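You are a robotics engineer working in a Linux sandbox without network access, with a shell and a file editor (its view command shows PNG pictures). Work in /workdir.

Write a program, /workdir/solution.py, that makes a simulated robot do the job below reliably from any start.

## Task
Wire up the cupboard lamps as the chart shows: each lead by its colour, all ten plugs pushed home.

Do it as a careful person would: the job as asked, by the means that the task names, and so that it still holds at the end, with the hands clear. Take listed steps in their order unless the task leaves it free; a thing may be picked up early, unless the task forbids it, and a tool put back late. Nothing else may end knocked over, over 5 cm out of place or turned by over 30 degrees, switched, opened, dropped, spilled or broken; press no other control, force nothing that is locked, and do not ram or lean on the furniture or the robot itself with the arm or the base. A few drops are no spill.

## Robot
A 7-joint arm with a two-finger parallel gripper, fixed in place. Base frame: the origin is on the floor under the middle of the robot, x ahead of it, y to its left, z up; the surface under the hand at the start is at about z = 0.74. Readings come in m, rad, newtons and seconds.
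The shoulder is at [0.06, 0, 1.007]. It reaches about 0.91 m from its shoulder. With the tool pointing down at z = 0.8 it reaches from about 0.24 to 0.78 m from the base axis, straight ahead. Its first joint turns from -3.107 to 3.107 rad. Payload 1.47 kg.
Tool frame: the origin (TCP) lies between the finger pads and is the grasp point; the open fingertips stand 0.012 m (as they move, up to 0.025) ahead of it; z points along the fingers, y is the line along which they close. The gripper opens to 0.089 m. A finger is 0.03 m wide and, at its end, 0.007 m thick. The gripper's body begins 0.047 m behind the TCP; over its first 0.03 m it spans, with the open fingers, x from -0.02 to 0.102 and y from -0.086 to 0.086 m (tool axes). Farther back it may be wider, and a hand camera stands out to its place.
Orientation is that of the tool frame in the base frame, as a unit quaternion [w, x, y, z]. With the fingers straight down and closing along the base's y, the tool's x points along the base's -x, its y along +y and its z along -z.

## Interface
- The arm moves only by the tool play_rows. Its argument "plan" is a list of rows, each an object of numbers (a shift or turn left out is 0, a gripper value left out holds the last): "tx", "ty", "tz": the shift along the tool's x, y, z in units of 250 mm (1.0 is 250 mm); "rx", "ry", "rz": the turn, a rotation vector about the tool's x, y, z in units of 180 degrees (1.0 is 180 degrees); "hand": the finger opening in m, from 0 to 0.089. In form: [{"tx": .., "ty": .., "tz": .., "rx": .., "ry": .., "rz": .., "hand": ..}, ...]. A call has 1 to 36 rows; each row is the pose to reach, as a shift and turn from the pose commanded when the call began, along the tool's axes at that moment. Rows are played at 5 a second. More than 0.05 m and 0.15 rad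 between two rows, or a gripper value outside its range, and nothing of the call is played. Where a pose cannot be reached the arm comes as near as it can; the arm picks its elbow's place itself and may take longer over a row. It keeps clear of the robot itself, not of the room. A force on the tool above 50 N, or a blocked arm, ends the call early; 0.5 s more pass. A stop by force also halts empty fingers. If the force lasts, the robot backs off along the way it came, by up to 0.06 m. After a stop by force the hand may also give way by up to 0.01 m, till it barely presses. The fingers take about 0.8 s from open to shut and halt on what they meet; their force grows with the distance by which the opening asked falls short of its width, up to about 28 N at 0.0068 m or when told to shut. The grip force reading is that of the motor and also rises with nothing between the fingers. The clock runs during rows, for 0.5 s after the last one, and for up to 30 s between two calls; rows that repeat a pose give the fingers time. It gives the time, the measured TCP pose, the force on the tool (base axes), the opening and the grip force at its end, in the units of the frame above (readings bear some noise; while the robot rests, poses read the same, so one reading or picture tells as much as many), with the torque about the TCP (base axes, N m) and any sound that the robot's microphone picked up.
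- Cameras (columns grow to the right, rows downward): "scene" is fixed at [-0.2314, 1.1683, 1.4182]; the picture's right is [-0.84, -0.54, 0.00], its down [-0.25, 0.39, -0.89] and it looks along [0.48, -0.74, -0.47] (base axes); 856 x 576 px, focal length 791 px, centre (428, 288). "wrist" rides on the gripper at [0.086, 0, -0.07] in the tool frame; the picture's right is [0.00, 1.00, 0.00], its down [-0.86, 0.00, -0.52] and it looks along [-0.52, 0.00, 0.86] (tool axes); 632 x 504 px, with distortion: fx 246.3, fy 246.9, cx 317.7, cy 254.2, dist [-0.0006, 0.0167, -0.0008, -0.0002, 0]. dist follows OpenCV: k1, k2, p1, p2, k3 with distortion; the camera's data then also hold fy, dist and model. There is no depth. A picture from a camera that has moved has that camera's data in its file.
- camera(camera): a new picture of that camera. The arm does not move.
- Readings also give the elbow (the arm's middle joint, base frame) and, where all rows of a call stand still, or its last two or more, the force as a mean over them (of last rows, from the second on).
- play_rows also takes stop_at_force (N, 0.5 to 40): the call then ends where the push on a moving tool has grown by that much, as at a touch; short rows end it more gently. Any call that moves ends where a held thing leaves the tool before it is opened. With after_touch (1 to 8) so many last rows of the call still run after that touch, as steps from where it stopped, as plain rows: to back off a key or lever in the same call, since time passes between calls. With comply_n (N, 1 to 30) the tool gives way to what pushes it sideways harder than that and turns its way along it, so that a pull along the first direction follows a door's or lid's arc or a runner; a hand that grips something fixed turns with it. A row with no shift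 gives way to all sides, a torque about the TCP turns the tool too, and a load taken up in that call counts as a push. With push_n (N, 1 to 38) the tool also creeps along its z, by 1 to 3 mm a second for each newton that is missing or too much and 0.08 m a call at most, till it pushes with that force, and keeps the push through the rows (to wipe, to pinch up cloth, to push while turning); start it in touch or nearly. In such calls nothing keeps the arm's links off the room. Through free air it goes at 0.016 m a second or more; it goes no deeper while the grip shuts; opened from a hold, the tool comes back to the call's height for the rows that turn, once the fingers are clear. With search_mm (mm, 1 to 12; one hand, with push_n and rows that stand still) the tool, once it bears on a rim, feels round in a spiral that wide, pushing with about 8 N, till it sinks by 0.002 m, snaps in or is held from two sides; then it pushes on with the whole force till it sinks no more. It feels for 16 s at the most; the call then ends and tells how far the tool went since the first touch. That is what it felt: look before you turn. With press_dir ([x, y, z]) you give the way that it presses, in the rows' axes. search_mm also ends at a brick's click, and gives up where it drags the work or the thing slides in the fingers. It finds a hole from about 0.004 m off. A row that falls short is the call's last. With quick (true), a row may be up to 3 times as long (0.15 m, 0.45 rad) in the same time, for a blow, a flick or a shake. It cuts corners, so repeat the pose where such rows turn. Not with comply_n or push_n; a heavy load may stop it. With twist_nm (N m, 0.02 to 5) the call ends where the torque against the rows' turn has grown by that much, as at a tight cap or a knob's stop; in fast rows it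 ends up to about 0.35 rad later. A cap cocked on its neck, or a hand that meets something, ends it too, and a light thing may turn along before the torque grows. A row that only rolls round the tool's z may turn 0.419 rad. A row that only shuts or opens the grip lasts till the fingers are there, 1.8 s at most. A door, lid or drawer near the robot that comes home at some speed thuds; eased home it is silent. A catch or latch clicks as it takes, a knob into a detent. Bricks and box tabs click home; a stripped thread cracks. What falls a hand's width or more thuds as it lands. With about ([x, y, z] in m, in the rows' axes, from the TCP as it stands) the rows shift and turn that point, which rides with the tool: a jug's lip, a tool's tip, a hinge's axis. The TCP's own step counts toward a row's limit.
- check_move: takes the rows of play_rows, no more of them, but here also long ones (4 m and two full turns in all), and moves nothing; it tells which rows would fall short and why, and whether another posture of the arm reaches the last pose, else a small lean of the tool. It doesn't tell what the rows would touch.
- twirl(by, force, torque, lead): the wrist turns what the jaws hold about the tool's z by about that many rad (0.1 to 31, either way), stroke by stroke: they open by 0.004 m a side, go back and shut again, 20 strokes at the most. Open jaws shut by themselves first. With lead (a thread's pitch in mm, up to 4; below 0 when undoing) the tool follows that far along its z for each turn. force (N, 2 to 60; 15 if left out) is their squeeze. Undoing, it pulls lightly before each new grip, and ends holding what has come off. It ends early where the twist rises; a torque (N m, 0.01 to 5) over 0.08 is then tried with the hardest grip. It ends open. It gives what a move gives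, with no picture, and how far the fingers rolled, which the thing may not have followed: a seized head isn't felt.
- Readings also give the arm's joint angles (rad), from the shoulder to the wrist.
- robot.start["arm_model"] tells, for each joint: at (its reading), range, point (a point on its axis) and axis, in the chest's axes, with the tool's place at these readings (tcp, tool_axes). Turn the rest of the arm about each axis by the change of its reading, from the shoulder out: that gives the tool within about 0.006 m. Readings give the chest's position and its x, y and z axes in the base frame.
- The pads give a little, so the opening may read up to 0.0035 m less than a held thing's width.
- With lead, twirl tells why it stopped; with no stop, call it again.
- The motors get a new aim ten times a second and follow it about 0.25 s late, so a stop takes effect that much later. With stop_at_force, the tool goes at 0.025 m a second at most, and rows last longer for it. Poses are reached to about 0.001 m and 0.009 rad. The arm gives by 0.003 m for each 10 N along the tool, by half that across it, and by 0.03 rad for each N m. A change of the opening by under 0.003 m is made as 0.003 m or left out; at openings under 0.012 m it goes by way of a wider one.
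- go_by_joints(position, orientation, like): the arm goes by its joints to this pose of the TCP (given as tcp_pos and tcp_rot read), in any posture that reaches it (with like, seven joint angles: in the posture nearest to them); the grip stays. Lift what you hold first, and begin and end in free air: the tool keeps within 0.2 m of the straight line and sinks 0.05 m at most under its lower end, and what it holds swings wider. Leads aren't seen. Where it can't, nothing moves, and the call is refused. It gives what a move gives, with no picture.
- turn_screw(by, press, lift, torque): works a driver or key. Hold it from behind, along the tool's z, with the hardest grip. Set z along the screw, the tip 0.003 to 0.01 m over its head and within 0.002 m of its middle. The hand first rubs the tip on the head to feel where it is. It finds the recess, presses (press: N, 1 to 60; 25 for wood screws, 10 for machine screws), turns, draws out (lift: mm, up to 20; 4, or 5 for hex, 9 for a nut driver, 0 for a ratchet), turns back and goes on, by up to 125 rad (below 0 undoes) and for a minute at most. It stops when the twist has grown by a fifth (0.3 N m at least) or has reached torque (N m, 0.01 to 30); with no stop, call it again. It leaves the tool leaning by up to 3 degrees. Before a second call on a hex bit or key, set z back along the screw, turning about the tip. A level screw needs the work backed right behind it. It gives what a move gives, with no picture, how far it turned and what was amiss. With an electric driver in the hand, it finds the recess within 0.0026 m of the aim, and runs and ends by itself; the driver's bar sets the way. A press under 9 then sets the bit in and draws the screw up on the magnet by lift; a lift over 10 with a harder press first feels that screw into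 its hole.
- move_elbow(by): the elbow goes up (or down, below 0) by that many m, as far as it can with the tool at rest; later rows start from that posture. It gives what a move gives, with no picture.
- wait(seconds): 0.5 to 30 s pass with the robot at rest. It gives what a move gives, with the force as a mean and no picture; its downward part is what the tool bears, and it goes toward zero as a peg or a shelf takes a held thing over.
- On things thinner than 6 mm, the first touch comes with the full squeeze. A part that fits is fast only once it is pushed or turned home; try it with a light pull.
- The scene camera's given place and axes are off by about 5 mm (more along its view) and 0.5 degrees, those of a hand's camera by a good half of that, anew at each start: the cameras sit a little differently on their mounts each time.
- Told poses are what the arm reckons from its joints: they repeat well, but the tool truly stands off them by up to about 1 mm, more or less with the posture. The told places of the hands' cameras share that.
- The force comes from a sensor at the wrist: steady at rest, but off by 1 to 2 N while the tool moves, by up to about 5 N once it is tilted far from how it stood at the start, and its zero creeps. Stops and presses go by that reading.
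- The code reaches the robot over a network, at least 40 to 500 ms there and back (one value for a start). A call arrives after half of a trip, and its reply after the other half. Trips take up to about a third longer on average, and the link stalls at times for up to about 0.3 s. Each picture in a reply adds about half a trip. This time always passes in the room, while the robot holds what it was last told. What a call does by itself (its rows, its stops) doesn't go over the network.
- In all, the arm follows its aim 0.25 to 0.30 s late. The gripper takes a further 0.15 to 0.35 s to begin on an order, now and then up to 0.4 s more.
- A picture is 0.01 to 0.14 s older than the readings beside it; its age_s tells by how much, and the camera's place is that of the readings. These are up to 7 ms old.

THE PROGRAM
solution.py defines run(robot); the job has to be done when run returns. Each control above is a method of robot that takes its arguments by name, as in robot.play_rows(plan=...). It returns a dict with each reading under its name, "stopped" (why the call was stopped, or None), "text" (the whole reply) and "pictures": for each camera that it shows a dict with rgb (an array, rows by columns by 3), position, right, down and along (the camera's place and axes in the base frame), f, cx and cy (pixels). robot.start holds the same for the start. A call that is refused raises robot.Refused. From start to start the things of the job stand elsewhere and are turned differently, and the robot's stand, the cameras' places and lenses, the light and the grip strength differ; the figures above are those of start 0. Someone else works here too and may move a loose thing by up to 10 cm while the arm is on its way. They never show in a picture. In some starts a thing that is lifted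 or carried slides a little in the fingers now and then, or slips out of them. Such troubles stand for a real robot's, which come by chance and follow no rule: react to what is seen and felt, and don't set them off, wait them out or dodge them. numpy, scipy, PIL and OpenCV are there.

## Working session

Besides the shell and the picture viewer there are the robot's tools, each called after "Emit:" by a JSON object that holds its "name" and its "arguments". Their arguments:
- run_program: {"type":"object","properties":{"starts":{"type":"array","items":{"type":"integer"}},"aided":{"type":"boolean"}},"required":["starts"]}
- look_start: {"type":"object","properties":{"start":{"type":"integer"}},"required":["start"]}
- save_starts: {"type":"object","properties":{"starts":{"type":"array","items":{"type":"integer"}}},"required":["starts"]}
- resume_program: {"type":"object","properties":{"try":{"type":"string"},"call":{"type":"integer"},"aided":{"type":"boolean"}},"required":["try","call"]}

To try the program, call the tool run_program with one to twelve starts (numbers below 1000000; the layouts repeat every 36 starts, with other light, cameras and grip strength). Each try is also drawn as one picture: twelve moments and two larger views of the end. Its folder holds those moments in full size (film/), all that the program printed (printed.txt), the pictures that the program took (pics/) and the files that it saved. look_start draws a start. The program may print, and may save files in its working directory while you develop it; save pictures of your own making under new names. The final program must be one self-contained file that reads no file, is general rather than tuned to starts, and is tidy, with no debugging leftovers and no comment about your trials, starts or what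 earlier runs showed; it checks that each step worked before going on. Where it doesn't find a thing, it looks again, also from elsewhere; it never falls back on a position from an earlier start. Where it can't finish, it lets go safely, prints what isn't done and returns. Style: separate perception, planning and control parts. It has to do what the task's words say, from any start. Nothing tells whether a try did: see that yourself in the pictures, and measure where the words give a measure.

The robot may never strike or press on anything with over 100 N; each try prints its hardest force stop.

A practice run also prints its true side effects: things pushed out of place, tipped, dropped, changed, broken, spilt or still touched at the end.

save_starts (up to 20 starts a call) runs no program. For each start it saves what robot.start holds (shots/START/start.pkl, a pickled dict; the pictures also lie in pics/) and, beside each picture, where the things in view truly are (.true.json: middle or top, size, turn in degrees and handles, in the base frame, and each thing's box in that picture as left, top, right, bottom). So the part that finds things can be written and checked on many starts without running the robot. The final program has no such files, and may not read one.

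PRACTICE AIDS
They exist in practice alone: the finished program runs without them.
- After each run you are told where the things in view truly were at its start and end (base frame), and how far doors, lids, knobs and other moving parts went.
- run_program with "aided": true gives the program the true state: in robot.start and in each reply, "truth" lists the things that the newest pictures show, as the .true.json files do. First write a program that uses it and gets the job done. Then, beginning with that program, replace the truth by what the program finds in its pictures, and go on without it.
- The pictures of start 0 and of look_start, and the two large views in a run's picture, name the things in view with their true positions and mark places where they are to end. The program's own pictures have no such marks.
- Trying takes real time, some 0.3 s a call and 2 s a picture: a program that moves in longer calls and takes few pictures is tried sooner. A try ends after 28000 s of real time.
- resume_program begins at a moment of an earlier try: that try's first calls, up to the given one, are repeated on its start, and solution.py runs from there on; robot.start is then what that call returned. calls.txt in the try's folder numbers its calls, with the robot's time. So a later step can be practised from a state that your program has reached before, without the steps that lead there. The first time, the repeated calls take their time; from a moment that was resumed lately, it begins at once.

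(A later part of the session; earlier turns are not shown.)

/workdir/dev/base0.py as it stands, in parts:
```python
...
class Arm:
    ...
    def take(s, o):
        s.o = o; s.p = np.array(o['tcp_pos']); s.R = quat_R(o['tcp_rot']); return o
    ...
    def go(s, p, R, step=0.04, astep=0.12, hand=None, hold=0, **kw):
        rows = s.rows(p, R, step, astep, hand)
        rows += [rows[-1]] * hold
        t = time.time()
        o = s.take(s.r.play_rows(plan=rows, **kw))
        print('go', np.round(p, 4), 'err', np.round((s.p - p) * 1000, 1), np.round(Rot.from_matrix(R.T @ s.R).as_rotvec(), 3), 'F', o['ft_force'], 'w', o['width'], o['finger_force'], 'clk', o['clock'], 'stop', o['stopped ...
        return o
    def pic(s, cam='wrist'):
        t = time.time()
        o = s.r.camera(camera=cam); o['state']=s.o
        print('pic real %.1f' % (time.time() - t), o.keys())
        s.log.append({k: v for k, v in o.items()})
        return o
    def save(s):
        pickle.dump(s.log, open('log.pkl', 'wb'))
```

View /workdir/v/a.png

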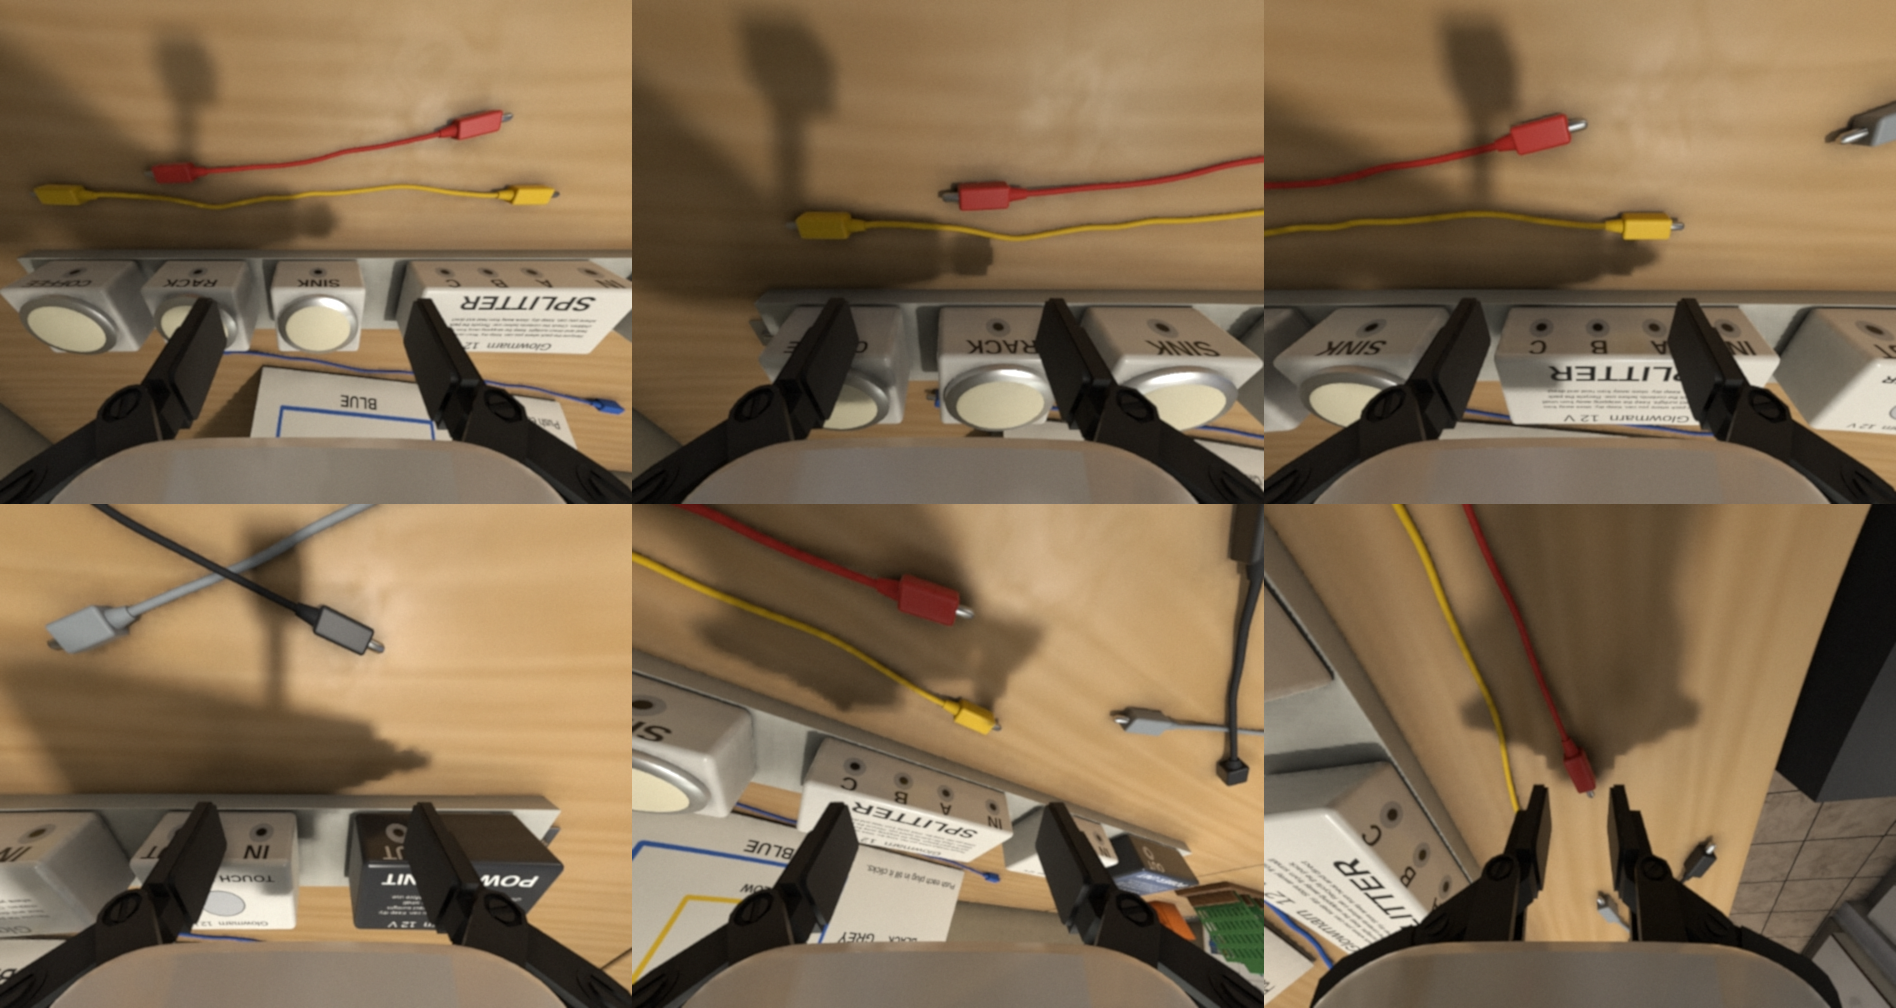

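```bash
cd /workdir; cat > dev/kin0.py <<'EOF'
import numpy as np, pickle
from scipy.spatial.transform import Rotation as Rot
class Kin:
    def __init__(s, start):
        m = start['arm_model']
        C = np.array(start['chest axes']).T; c = np.array(start['chest position'])
        s.q0 = np.array(m['at']); s.lim = np.array(m['range'])
        s.pt = np.array(m['point']) @ C.T + c
        s.ax = np.array(m['axis']) @ C.T; s.ax /= np.linalg.norm(s.ax, axis=1)[:, None]
        s.tcp = C @ np.array(m['tcp']) + c
        s.R0 = Rot.from_matrix(C @ np.array(m['tool_axes']).T).as_matrix()
    def fk(s, q):
        R = np.eye(3); t = np.zeros(3); P = []; A = []
        for i in range(7):
            P.append(R @ s.pt[i] + t); A.append(R @ s.ax[i])
            Ri = Rot.from_rotvec(s.ax[i] * (q[i] - s.q0[i])).as_matrix()
            t = t + R @ (s.pt[i] - Ri @ s.pt[i]); R = R @ Ri
        return R @ s.tcp + t, R @ s.R0, np.array(P), np.array(A)
EOF
python3 - <<'EOF'
import sys; sys.path.insert(0,'dev')
from kin0 import *
np.set_printoptions(precision=4,suppress=True)
d=pickle.load(open('shots/0/start.pkl','rb'))
k=Kin(d)
print(k.fk(np.zeros(7)))
L=pickle.load(open('runs/004_start0/log.pkl','rb'))
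for l in L:
    o=l['state']; p,R,P,A=k.fk(o['joint angles']); print(o['joint angles'],(p-o['tcp_pos'])*1000, o['elbow'])
for s in range(36):
    d=pickle.load(open(f'shots/{s}/start.pkl','rb')); w=d['pictures']['wrist']
    q=d['tcp_rot'];R=Rot.from_quat([q[1],q[2],q[3],q[0]]).as_matrix()
    if s<8: print(d['joint angles'], R.T@(w['position']-d['tcp_pos']), R.T@w['along'], w['dist'],w['cx'],w['cy'],w['fy'])
EOF
```

```text
(array([-0.0408,  0.0001,  1.8893]), array([[-1.    ,  0.0005,  0.0002],
       [-0.0005, -1.    , -0.    ],
       [ 0.0002, -0.    ,  1.    ]]), array([[ 0.06  ,  0.0001,  1.0071],
       [ 0.06  ,  0.0001,  1.0071],
       [ 0.06  ,  0.0001,  1.3001],
       [ 0.1125,  0.0002,  1.3001],
       [ 0.0351,  0.0001,  1.6425],
       [ 0.0351,  0.0001,  1.6425],
       [-0.0409,  0.0001,  1.7395]]), array([[ 0.    ,  0.    ,  1.    ],
       [-0.0004,  1.    ,  0.    ],
       [ 0.0001, -0.0001,  1.    ],
       [-0.0005,  1.    ,  0.    ],
       [ 0.0001,  0.    ,  1.    ],
       [-0.0006,  1.    ,  0.    ],
       [ 0.0002, -0.    ,  1.    ]]))
[1.442, -0.85, -1.227, 2.56, -0.89, 1.147, -2.302] [0.4369 0.1617 0.3614] [0.082, -0.2129, 1.2141]
[1.227, -0.92, -1.482, 2.571, -1.115, 1.08, -2.571] [-0.1608  0.7401 -0.0024] [0.0319, -0.234, 1.1878]
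[1.562, -0.822, -1.459, 2.602, -1.049, 1.0, -2.232] [-0.3175 -0.2608  0.0175] [0.1098, -0.2109, 1.211]
[2.073, -0.724, -1.592, 2.47, -0.972, 0.935, -1.953] [0.1854 0.2896 0.4881] [0.2, -0.1462, 1.2261]
[2.627, -0.752, -1.812, 2.208, -0.934, 0.963, -1.756] [-0.3058 -0.1291 -0.3102] [0.267, -0.0581, 1.213]
[3.061, -1.075, -1.829, 1.785, -1.114, 1.244, -1.583] [0.1969 0.6977 0.8037] [0.3269, 0.0291, 1.134]
[2.756, -0.93, -1.667, 2.203, -1.395, 1.051, -1.819] [-0.1833 -0.3741 -0.4786] [0.3, -0.0409, 1.178]
[1.874, -1.035, -1.375, 2.681, -1.419, 0.998, -2.129] [ 0.1732 -0.0198 -0.0055] [0.183, -0.2199, 1.165]
[1.058, -1.314, -1.339, 2.843, -1.361, 1.105, -2.85] [-0.1393  0.1121 -0.2425] [-0.0332, -0.269, 1.0929]
[1.199, -1.052, -1.196, 2.838, -1.389, 1.147, -1.62] [-0.3701  0.3013 -0.0569] [0.017, -0.2459, 1.1689]
[2.059, -0.648, -1.349, 2.564, -1.159, 1.042, -1.119] [-0.2051  0.0576  0.2001] [0.184, -0.1239, 1.248]
[3.065, -0.775, -1.857, 1.988, -1.133, 1.251, -0.927] [-0.1448  0.0283  0.1004] [0.279, 0.034, 1.2058]
[1.827, -1.054, -1.314, 2.697, -1.117, 1.206, -1.773] [-0.437  -0.2171 -0.1755] [0.1721, -0.227, 1.1629]
[1.984, -1.655, -1.401, 2.669, -1.456, 1.723, -3.058] [0.2891 0.2186 0.6686] [0.225, -0.2471, 0.991]
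[2.019, -1.841, -1.382, 2.667, -1.529, 1.899, -3.061] [0.1163 0.2046 0.4711] [0.2301, -0.234, 0.938]
[2.019, -1.841, -1.382, 2.667, -1.529, 1.899, -3.061] [0.1163 0.2046 0.4711] [0.2301, -0.234, 0.938]
[1.55, -0.791, -1.124, 2.161, -0.703, 1.435, -2.45] [ 0.0862  0.     -0.0695] [-0.5161 -0.0016  0.8565] [-0.0006  0.0167 -0.0008 -0.0002  0.    ] 317.7 254.2 246.9
[1.058, -0.311, 0.065, 2.143, 0.019, 1.309, -2.028] [ 0.0862  0.0002 -0.0697] [-0.5183  0.0011  0.8552] [-0.0006  0.0167 -0.0008 -0.0002  0.    ] 317.7 254.2 246.9
[1.197, 0.005, 0.037, 1.965, 0.0, 1.171, -1.908] [ 0.0861 -0.0003 -0.0695] [-0.518  -0.0001  0.8553] [-0.0006  0.0167 -0.0008 -0.0002  0.    ] 317.7 254.2 246.9
[1.351, -0.459, -0.01, 2.265, -0.005, 1.335, -1.798] [ 0.0861 -0.0002 -0.0696] [-0.517  -0.0002  0.8561] [-0.0006  0.0167 -0.0008 -0.0002  0.    ] 317.7 254.2 246.9
[1.269, -0.339, 0.044, 2.246, 0.016, 1.234, -1.836] [ 0.0864 -0.0002 -0.0694] [-0.5166  0.0009  0.8563] [-0.0006  0.0167 -0.0008 -0.0002  0.    ] 317.7 254.2 246.9
[-0.611, -0.23, 0.194, 2.199, 0.047, 1.169, 2.7] [ 0.0866 -0.0003 -0.0695] [-0.5175  0.0016  0.8557] [-0.0006  0.0167 -0.0008 -0.0002  0.    ] 317.7 254.2 246.9
[1.03, -0.18, 0.0, 2.054, 0.0, 1.267, -2.112] [ 0.0864  0.0004 -0.0693] [-0.5167 -0.0009  0.8562] [-0.0006  0.0167 -0.0008 -0.0002  0.    ] 317.7 254.2 246.9
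[-1.772, -0.878, 1.134, 2.143, 0.773, 1.499, 2.236] [ 0.0864  0.0004 -0.0692] [-0.5167  0.0003  0.8561] [-0.0006  0.0167 -0.0008 -0.0002  0.    ] 317.7 254.2 246.9
```

```bash
cd /workdir; cat > dev/cam0.py <<'EOF'
import numpy as np, cv2
class Cam:
    def __init__(s, p):
        s.rgb = p['rgb']; s.c = np.array(p['position'], float)
        s.R = np.array([p['right'], p['down'], p['along']], float).T
        s.f = np.array([p['f'], p.get('fy', p['f'])]); s.pp = np.array([p['cx'], p['cy']])
        s.dist = np.array(p.get('dist', np.zeros(5)), float)
    def proj(s, X):
        Y = (np.asarray(X) - s.c) @ s.R
        z = np.maximum(Y[..., 2], 1e-4); x = Y[..., 0] / z; y = Y[..., 1] / z
        k1, k2, p1, p2, k3 = s.dist; r2 = np.minimum(x * x + y * y, 9); g = 1 + r2 * (k1 + r2 * (k2 + r2 * k3))
        return np.stack([x * g + 2 * p1 * x * y + p2 * (r2 + 2 * x * x), y * g + p1 * (r2 + 2 * y * y) + 2 * p2 * x * y], -1) * s.f + s.pp
    def ray(s, uv):
        K = np.array([[s.f[0], 0, s.pp[0]], [0, s.f[1], s.pp[1]], [0, 0, 1]])
        n = cv2.undistortPoints(np.array(uv, float).reshape(-1, 1, 2), K, s.dist).reshape(-1, 2)
        d = np.c_[n, np.ones(len(n))] @ s.R.T
        return d / np.linalg.norm(d, axis=1)[:, None]
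    def sample(s, X, interp=cv2.INTER_CUBIC):
        uv = s.proj(X).astype(np.float32)
        return cv2.remap(s.rgb, uv[..., 0], uv[..., 1], interp)
def tri(obs):
    A = np.zeros((3, 3)); b = np.zeros(3)
    for c, uv in obs:
        d = c.ray(uv)[0]; M = np.eye(3) - np.outer(d, d); A += M; b += M @ c.c
    return np.linalg.solve(A, b)
EOF
python3 - <<'EOF'
import sys,pickle; sys.path.insert(0,'dev')
from cam0 import *
np.set_printoptions(precision=4,suppress=True)
L=pickle.load(open('runs/004_start0/log.pkl','rb'))
C=[Cam(l['pictures']['wrist']) for l in L[:-1]]
c=tri([(C[0],(444,272)),(C[3],(1541-1264,327)),(C[7],(855-632,766-504)),(C[13],(1391-1264,814-504))]);print(c)
sk=tri([(C[0],(318,272)),(C[3],(1373-1264,327)),(C[1],(1179-632,327))]);print(sk)
ims=[]
yy,zz=np.meshgrid(np.arange(0.56,-0.20,-0.0004),np.arange(0.80,0.735,-0.0004))
for i in (0,1,2,3,4,5,6,7,8,9,10,11):
    X=np.stack([c[0]+0*yy,yy,zz],-1)
    ims.append(C[i].sample(X)[:,:,::-1])
cv2.imwrite('v/a.png',np.vstack(ims[:7]))
EOF
```

```text
[0.4307 0.1552 0.7731]
[0.4281 0.0529 0.7752]
```

View /workdir/v/a.png

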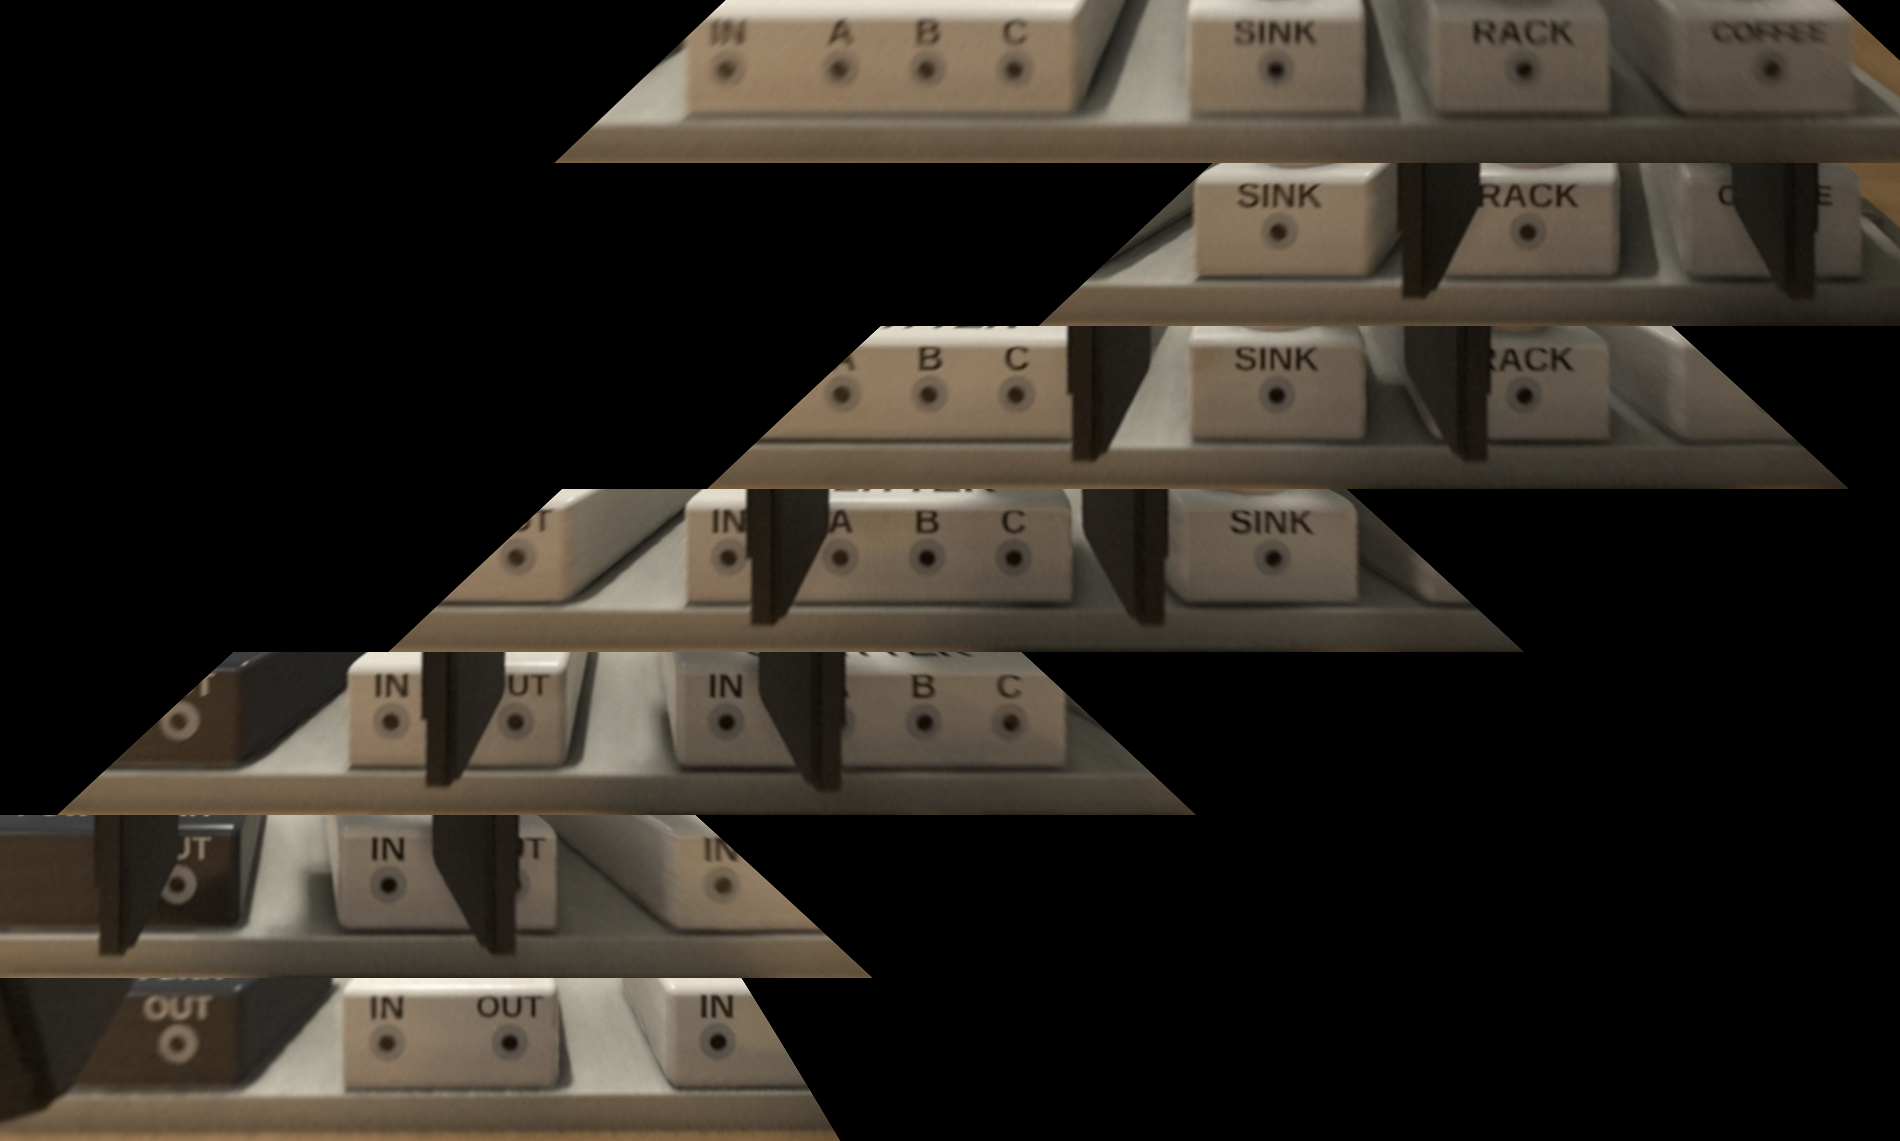

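```bash
cd /workdir; cat > dev/ba0.py <<'EOF'
import sys,pickle; sys.path.insert(0,'dev')
from cam0 import *
from scipy.spatial.transform import Rotation as Rot
from scipy.optimize import least_squares
import copy
np.set_printoptions(precision=4,suppress=True,linewidth=150)
L=pickle.load(open('runs/004_start0/log.pkl','rb'))
C=[Cam(l['pictures']['wrist']) for l in L[:-1]]
S=np.array([0,85,135,220,265,300,335,440,540,640])*1e-3
def socks(x):
    return np.array([x[0],x[1],x[2]])+np.outer(S-0.32,[np.sin(x[3]),-np.cos(x[3]),0])
x0=np.array([0.4307,0.169,0.773,0.0])
g=np.arange(-40,41)*0.00035
t=np.arange(-24,25)*0.00035
r=np.hypot(*np.meshgrid(t,t))
def templ(dark):
    T=np.where(r<0.0033,0.0,np.where(r<0.0074,0.75 if not dark else 1,1.0 if not dark else 0.3)).astype(np.float32)
    return cv2.GaussianBlur(T,(0,0),1.5)
obs=[];pat=[]
for i,c in enumerate(C):
    for j,s in enumerate(socks(x0)):
        uv=c.proj(s)
        if not(15<uv[0]<617 and 15<uv[1]<430): continue
        X=s+np.stack(np.broadcast_arrays(0,-g[None,:],-g[:,None]),-1)
        P=c.sample(X).astype(np.float32).mean(2)
        M=cv2.matchTemplate(P,templ(j==0),cv2.TM_CCOEFF_NORMED)
        a,b=np.unravel_index(M.argmax(),M.shape)
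        if M.max()<0.85 or min(a,b)==0 or max(a,b)==M.shape[0]-1: continue
        da=0.5*(M[a-1,b]-M[a+1,b])/(M[a-1,b]-2*M[a,b]+M[a+1,b]); db=0.5*(M[a,b-1]-M[a,b+1])/(M[a,b-1]-2*M[a,b]+M[a,b+1])
        Y=s+np.array([0,-(b+db-16),-(a+da-16)])*0.00035
        obs.append((i,j,c.proj(Y),M.max()))
print(len(obs),np.round([o[3] for o in obs],2))
def cal(c,m):
    d=copy.copy(c); d.c=c.c+c.R@m[:3]; d.R=c.R@Rot.from_rotvec(m[3:6]).as_matrix()
    if len(m)>6: d.f=c.f*(1+m[6])
    return d
def res(x,free=False):
    P=socks(x[:4]); D=[cal(c,x[4:10]) for c in C]
    if free: P=P+x[10:].reshape(10,3)
    e=np.concatenate([D[i].proj(P[j])-uv for i,j,uv,_ in obs])
    return np.r_[e,x[10:]*100]
s=least_squares(res,np.r_[x0,np.zeros(6)],x_scale=0.001,loss='soft_l1',f_scale=0.5);print(s.x,np.std(s.fun))
print(np.sqrt(np.diag(np.linalg.inv(s.jac.T@s.jac)))*np.std(s.fun)*1000)
for o,e in zip(obs,s.fun.reshape(-1,2)): print(o[:2],np.round(e,2),end=';')
s=least_squares(lambda x:res(x,True),np.r_[s.x,np.zeros(30)],x_scale=0.001);print(s.x[:10],np.std(s.fun));print(s.x[10:].reshape(10,3).T*1000)
EOF
python3 dev/ba0.py
```

```text
64 [0.96 0.97 0.97 0.97 0.98 0.97 0.97 0.98 0.99 0.99 0.98 0.99 0.98 0.87 0.98 0.99 0.98 0.99 0.92 0.99 0.98 0.96 0.99 0.97 0.94 0.99 0.99 0.99 0.96
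 0.98 0.98 0.99 0.98 0.9  0.92 0.95 0.95 0.98 0.99 0.99 0.98 0.99 0.98 0.98 0.98 0.95 0.93 0.97 0.99 0.98 0.96 0.96 0.93 0.98 0.99 0.99 0.99 0.98
 0.85 0.98 0.99 0.93 0.99 0.99]
[ 0.4299  0.1709  0.7761  0.      0.002  -0.0004 -0.0046 -0.009  -0.0038  0.0002] 0.35988769450859515
[0.0846 0.125  0.3782 0.4043 0.169  0.2743 0.3058 0.8697 0.4183 0.3955]
(0, 3) [-0.16 -0.14];(0, 4) [-0.19 -0.21];(0, 5) [-0.23 -0.15];(0, 6) [-0.12 -0.15];(0, 7) [-0.13 -0.21];(0, 8) [-0.22 -0.14];(0, 9) [-0.29 -0.31];(1, 7) [-0.32 -0.15];(1, 8) [ 0.27 -0.22];(2, 5) [-0.28 -0.26];(2, 6) [-0.13 -0.24];(2, 7) [ 0.07 -0.21];(2, 8) [ 0.11 -0.09];(3, 4) [ 0.95 -0.04];(3, 5) [ 0.04 -0.3 ];(3, 6) [ 0.03 -0.31];(3, 7) [ 0.05 -0.28];(4, 1) [0.22 0.13];(4, 2) [1.04 0.55];(4, 3) [0.31 0.27];(4, 5) [0.22 0.35];(4, 6) [-0.4   0.57];(5, 1) [-0.12  0.18];(5, 3) [0.17 0.17];(6, 0) [-0.19 -0.59];(6, 1) [-0.23 -0.34];(6, 2) [-0.32 -0.37];(6, 3) [-0.89 -0.6 ];(7, 1) [0.4  0.21];(7, 3) [ 0.23 -0.01];(7, 4) [ 0.29 -0.1 ];(7, 5) [ 0.34 -0.07];(7, 6) [ 0.32 -0.05];(8, 1) [0.03 0.47];(8, 2) [0.04 0.46];(8, 3) [-0.04  0.35];(8, 4) [0.06 0.52];(8, 7) [-0.12  0.39];(8, 8) [-0.05  0.36];(9, 7) [0.37 0.32];(9, 8) [0.45 0.12];(10, 3) [-0.43  0.07];(10, 4) [-0.06  0.14];(10, 5) [-0.03 -0.05];(10, 6) [ 0.07 -0.05];(10, 8) [ 0.3  -0.29];(10, 9) [ 0.39 -0.49];(11, 0) [-1.07 -0.04];(11, 1) [-0.22  0.02];(11, 2) [ 0.13 -0.11];(11, 5) [ 0.43 -0.21];(11, 6) [ 0.37 -0.28];(11, 7) [0.32 0.  ];(12, 2) [0.01 0.2 ];(12, 4) [-0.06  0.01];(12, 5) [-0.16  0.04];(12, 6) [-0.21 -0.01];(12, 8) [-0.1  -0.02];(13, 4) [0.62 1.54];(13, 5) [0.36 0.19];(13, 6) [0.37 0.11];(14, 4) [-0.36  1.01];(14, 5) [-0.61  0.17];(14, 6) [-0.78 -0.05];[ 0.4299  0.171   0.7763 -0.0013  0.0022 -0.0003 -0.0048 -0.009  -0.0047  0.0002] 0.25910282647337735
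[[ 0.033   0.0079 -0.152  -0.0884  0.3072 -0.1329 -0.0193  0.0201  0.1994 -0.175 ]
 [ 0.4303 -0.0584 -0.3002 -0.1129 -0.2295 -0.2424 -0.1613 -0.1925 -0.2423  1.1092]
 [-0.0532 -0.3808 -0.2984 -0.0611 -0.5141  0.0793  0.0018  0.083   0.039   1.1045]]
```

```bash
cd /workdir; cat > dev/t1.py <<'EOF'
exec(open('dev/ba0.py').read().split('obs=[]')[0])
def cal(c,m):
    d=copy.copy(c); d.c=c.c+c.R@m[:3]; d.R=c.R@Rot.from_rotvec(m[3:6]).as_matrix(); return d
m=np.array([0.002,-0.0004,-0.0046,-0.009,-0.0038,0.0002])
rows=[]
for (i,p,a) in ((2,(0.357,-0.06),-85),(3,(0.325,0.161),101),(5,(0.32,0.453),66),(4,(0.321,0.33),-69),(3,(0.374,0.219),90)):
    c=cal(C[i],m); a=np.radians(a); u=np.array([np.cos(a),np.sin(a),0]); v=np.array([-u[1],u[0],0])
    ims=[]
    for z in (0.753,0.7465):
        U,V=np.meshgrid(np.arange(-400,400)*1e-4,np.arange(150,-150,-1)*1e-4)
        im=c.sample(np.array([*p,z])+U[...,None]*u+V[...,None]*v)[:,:,::-1].copy()
        for k in range(0,800,50): im[140:160 if k%100 else 300,k][::4]=255
        im[150,::4]=255;im[85,::8]=255;im[215,::8]=255
        ims.append(im)
    rows.append(np.hstack(ims))
cv2.imwrite('v/a.png',np.vstack(rows[:4]))
EOF
python3 dev/t1.py
```

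```text
(no output)
```

View /workdir/v/a.png

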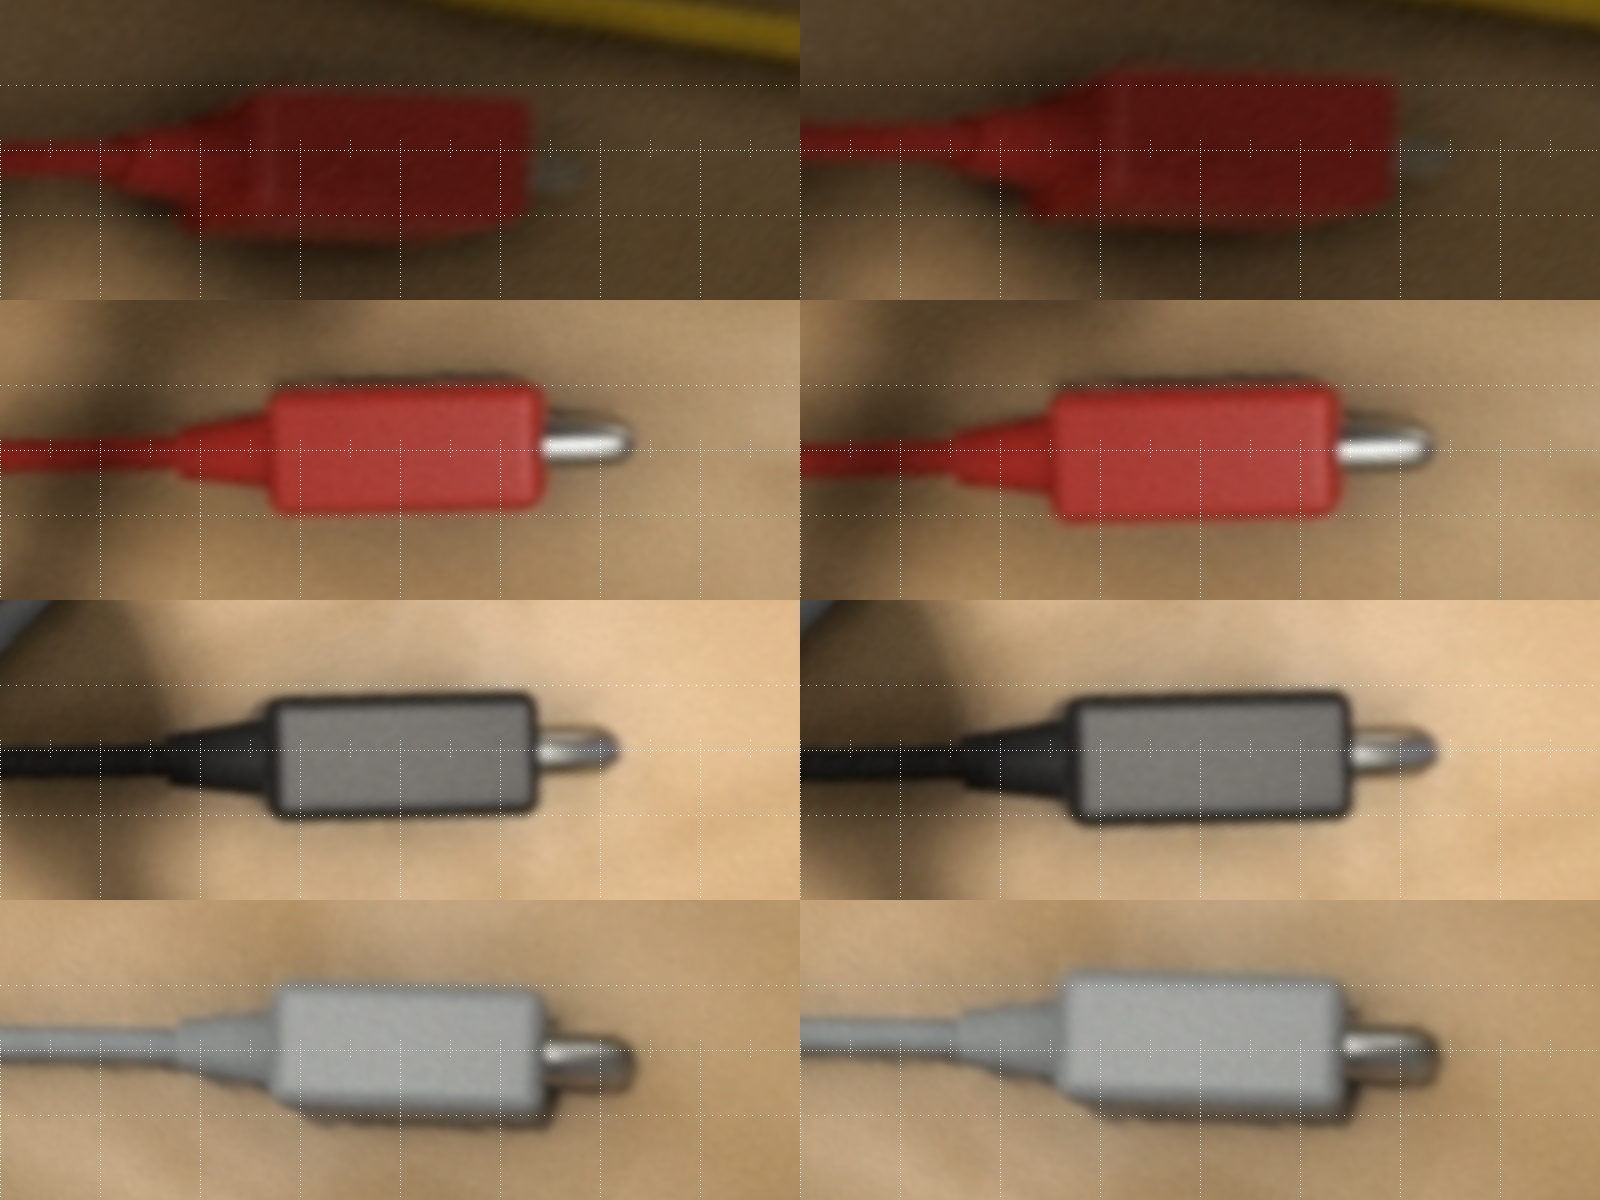

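```bash
cd /workdir; python3 - <<'EOF'
s=open('dev/base0.py').read()
k=open('dev/kin0.py').read()
k+='''
    def ik(s, p, R, q=None):
        if q is None:
            az = np.arctan2(p[1], p[0] - 0.06); yaw = np.arctan2(R[1, 0], R[0, 0])
            q = np.array([az, 0.0, 0, 2.0, 0, 1.1, (az - yaw + np.pi) % (2 * np.pi) - np.pi])
        q = q.copy(); idx = [0, 1, 3, 4, 5, 6]
        for _ in range(100):
            t, Q, P, A = s.fk(q)
            e = np.r_[p - t, 0.3 * Rot.from_matrix(R @ Q.T).as_rotvec()]
            if np.linalg.norm(e) < 1e-4: return q
            J = np.r_[np.cross(A, t - P).T, 0.3 * A.T][:, idx]
            dq = J.T @ np.linalg.solve(J @ J.T + 1e-4 * np.eye(6), e)
            q[idx] += dq * min(1, 0.3 / np.abs(dq).max()); q = np.clip(q, s.lim[:, 0], s.lim[:, 1])
        return None
def G(yaw, pitch=0.0, roll=0.0):
    return Rot.from_euler('ZXY', [yaw, roll, -pitch]).as_matrix() @ np.diag([1.0, -1.0, -1.0])
def jump(a, k, p, R):
    q = k.ik(np.array(p), R); x, y, z, w = Rot.from_matrix(R).as_quat()
    o = a.take(a.r.go_by_joints(position=[float(v) for v in p], orientation=[w, x, y, z], like=[float(v) for v in q]))
    print('jump', np.round(q, 2), o['joint angles'], o['tcp_pos'], o['clock'])
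def extra(o):
    print('   ', [l for l in o['text'].split('\\n') if not l.startswith(('clock','tcp_','chest','elbow','joints allow','width','finger_f','ft_f'))])
def truth(o, name):
    print('   ', [(t['centre'], t.get('tilt'), t.get('yaw')) for t in o['truth'] if t['name'] == name + ' plug'] if isinstance(o['truth'], list) else o['truth'])
'''
open('dev/base1.py','w').write(s+k)
EOF
cat dev/base1.py > solution.py; cat >> solution.py <<'EOF'
def run(robot):
    a = Arm(robot); k = Kin(robot.start)
    yaw = np.radians(102.5); u = np.array([np.cos(yaw), np.sin(yaw), 0])
    c = np.array([0.3245, 0.1615, 0]) - 0.004 * u
    jump(a, k, c + [0, 0, 0.90], G(yaw))
    a.go(c + [0, 0, 0.80], G(yaw), hand=0.026, hold=2); a.pic()
    o = a.go(c + [0, 0, 0.75], G(yaw), step=0.004, stop_at_force=3); extra(o)
    z = a.p[2]
    a.go(c + [0, 0, z + 0.003], G(yaw), hold=1); a.pic()
    o = a.go(a.p, a.R, hand=0.0); extra(o); a.pic()
    o = a.go(c + [0, 0, 0.82], G(yaw), step=0.02); extra(o); truth(a.pic(), 'red'); a.pic('scene')
    dz = z + 0.003 - 0.7465
    sock = np.array([0.4299, 0.1709 - 0.015, 0.7761])
    o = a.go(sock + [-0.05, 0, 0.045], G(0), step=0.02); extra(o); a.pic()
    o = a.go(sock + [-0.036, 0, dz], G(0), step=0.02, hold=1); extra(o); truth(a.pic(), 'red'); a.pic('scene')
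    for i in range(20):
        o = a.go(sock + [-0.036 + 0.0012 * (i + 1), 0, dz], G(0), hold=1); extra(o)
        if abs(o['ft_force'][0]) > 25: break
    truth(a.pic(), 'red'); a.pic('scene')
    o = a.go(a.p, a.R, hand=0.024); extra(o)
    o = a.go(a.p + [0, 0, 0.06], a.R); extra(o); truth(a.pic(), 'red'); a.pic('scene')
    a.save()
EOF
```

```text
(no output)
```

Emit:
{"name": "run_program", "arguments": {"starts": [0], "aided": true}}

```text
start 0: the program ran to its end; ended at 40 s after 40 calls; force stops 0; side effects: none; picture: runs/005_start0/film.png
truly, at the start (base frame, m): black lead middle [0.28, 0.359, 0.745]; black plug middle [0.32, 0.453, 0.747], turned -113.0 degrees; black plug middle [0.24, 0.266, 0.746], turned 156.0 degrees; grey lead middle [0.288, 0.427, 0.743]; grey plug middle [0.254, 0.523, 0.746], turned -63.0 degrees; grey plug middle [0.321, 0.33, 0.746], turned 133.0 degrees; red lead middle [0.345, 0.051, 0.743]; red plug middle [0.325, 0.161, 0.746], turned -99.0 degrees; red plug middle [0.357, -0.06, 0.746], turned -80.0 degrees; yellow lead middle [0.376, 0.033, 0.743]; yellow plug middle [0.374, 0.219, 0.746], turned -171.0 degrees; yellow plug middle [0.375, -0.154, 0.746], turned -131.0 degrees; blue lead middle [0.622, 0.186, 0.742]; blue plug middle [0.677, 0.452, 0.746], turned -180.0 degrees; blue plug middle [0.567, -0.08, 0.746], turned -153.0 degrees; wiring chart middle [0.735, 0.169, 0.873], turned -100.0 degrees
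truly, at the end (base frame, m): black lead middle [0.28, 0.359, 0.745]; black plug middle [0.32, 0.453, 0.747], turned -113.0 degrees; black plug middle [0.24, 0.266, 0.746], turned 156.0 degrees; grey lead middle [0.288, 0.427, 0.743]; grey plug middle [0.254, 0.523, 0.746], turned -63.0 degrees; grey plug middle [0.321, 0.33, 0.746], turned 133.0 degrees; red lead middle [0.338, 0.103, 0.758]; red plug middle [0.416, 0.156, 0.776], turned -172.0 degrees; red plug middle [0.321, 0.0, 0.746], turned -151.0 degrees; yellow lead middle [0.376, 0.033, 0.743]; yellow plug middle [0.374, 0.219, 0.746], turned -171.0 degrees; yellow plug middle [0.375, -0.154, 0.746], turned -131.0 degrees; blue lead middle [0.622, 0.186, 0.742]; blue plug middle [0.677, 0.452, 0.746], turned -180.0 degrees; wiring chart middle [0.735, 0.169, 0.873], turned -100.0 degrees
, 0.09]', 'joint angles: [0.265, 0.035, 0.159, 2.569, -0.017, 0.541, 0.443]']
go [0.4095 0.1559 0.7974] err [-2.4  0.2 -0.2] [ 0.004 -0.008 -0.006] F [-16.1, 4.1, 1.7] w 0.0133 27.5 clk 30.4 stop None real 1.3 []
    ['moment: [0.08, 0.31, 0.11]', 'joint angles: [0.26, 0.038, 0.159, 2.564, 0.0, 0.546, 0.412]']
go [0.4107 0.1559 0.7974] err [ 0.3  0.3 -0.5] [0.002 0.002 0.   ] F [-15.5, 4.2, 0.1] w 0.0133 27.9 clk 31.4 stop None real 1.5 []
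    ['moment: [0.05, 0.33, 0.1]', 'joint angles: [0.26, 0.045, 0.157, 2.557, -0.012, 0.538, 0.428]', 'heard: snap']
go [0.4119 0.1559 0.7974] err [ 0.   0.2 -0.5] [0.002 0.    0.   ] F [-15.5, 4.7, -1.3] w 0.0133 27.5 clk 32.4 stop None real 1.3 []
    ['moment: [0.08, 0.33, 0.11]', 'joint angles: [0.26, 0.047, 0.155, 2.553, -0.012, 0.539, 0.426]']
go [0.4131 0.1559 0.7974] err [-1.2  0.3 -0.5] [-0.006  0.004 -0.002] F [-16.8, 5.1, -0.8] w 0.0133 28.0 clk 33.5 stop None real 1.4 []
    ['moment: [0.11, 0.29, 0.04]', 'joint angles: [0.262, 0.049, 0.157, 2.553, -0.026, 0.541, 0.44]']
go [0.4143 0.1559 0.7974] err [-2.3  0.2 -0.3] [ 0.    -0.008  0.002] F [-21.9, 6.2, -0.1] w 0.0133 27.6 clk 34.5 stop None real 1.3 []
    ['moment: [0.05, 0.23, 0.12]', 'joint angles: [0.258, 0.052, 0.157, 2.545, -0.009, 0.552, 0.422]']
go [0.4155 0.1559 0.7974] err [-3.4  0.3 -0.3] [-0.004 -0.008 -0.004] F [-28.9, 6.4, 3.3] w 0.0128 28.3 clk 35.6 stop None real 1.1 []
    ['moment: [0.05, 0.33, -0.02]', 'joint angles: [0.258, 0.054, 0.157, 2.541, -0.014, 0.557, 0.424]']
pic real 0.6 dict_keys(['stopped', 'text', 'taken', 'truth', 'pictures', 'state'])
    [([0.416, 0.156, 0.776], 89, -171.0), ([0.321, 0.0, 0.746], 90, -151.0)]
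pic real 0.6 dict_keys(['stopped', 'text', 'taken', 'truth', 'pictures', 'state'])
go [0.4121 0.1562 0.7971] err [0.1 0.  0.1] [ 0.    -0.002  0.002] F [-0.1, 0.4, 0.0] w 0.0241 0.1 clk 38.2 stop None real 2.1 []
    ['mean force: [-0.51, 0.4, -0.05]', 'moment: [-0.08, -0.02, 0.01]', 'joint angles: [0.26, 0.052, 0.155, 2.543, -0.014, 0.557, 0.426]']
go [0.4122 0.1562 0.8572] err [13.2 -3.3  4.8] [0.002 0.034 0.016] F [-0.1, 0.5, 0.3] w 0.0241 0.1 clk 39.3 stop None real 0.6 []
    ['moment: [-0.08, -0.02, 0.0]', 'joint angles: [0.253, -0.099, 0.148, 2.485, 0.005, 0.731, 0.412]']
pic real 0.6 dict_keys(['stopped', 'text', 'taken', 'truth', 'pictures', 'state'])
    [([0.416, 0.156, 0.776], 89, -172.0), ([0.321, 0.0, 0.746], 90, -151.0)]
pic real 0.5 dict_keys(['stopped', 'text', 'taken', 'truth', 'pictures', 'state'])
```

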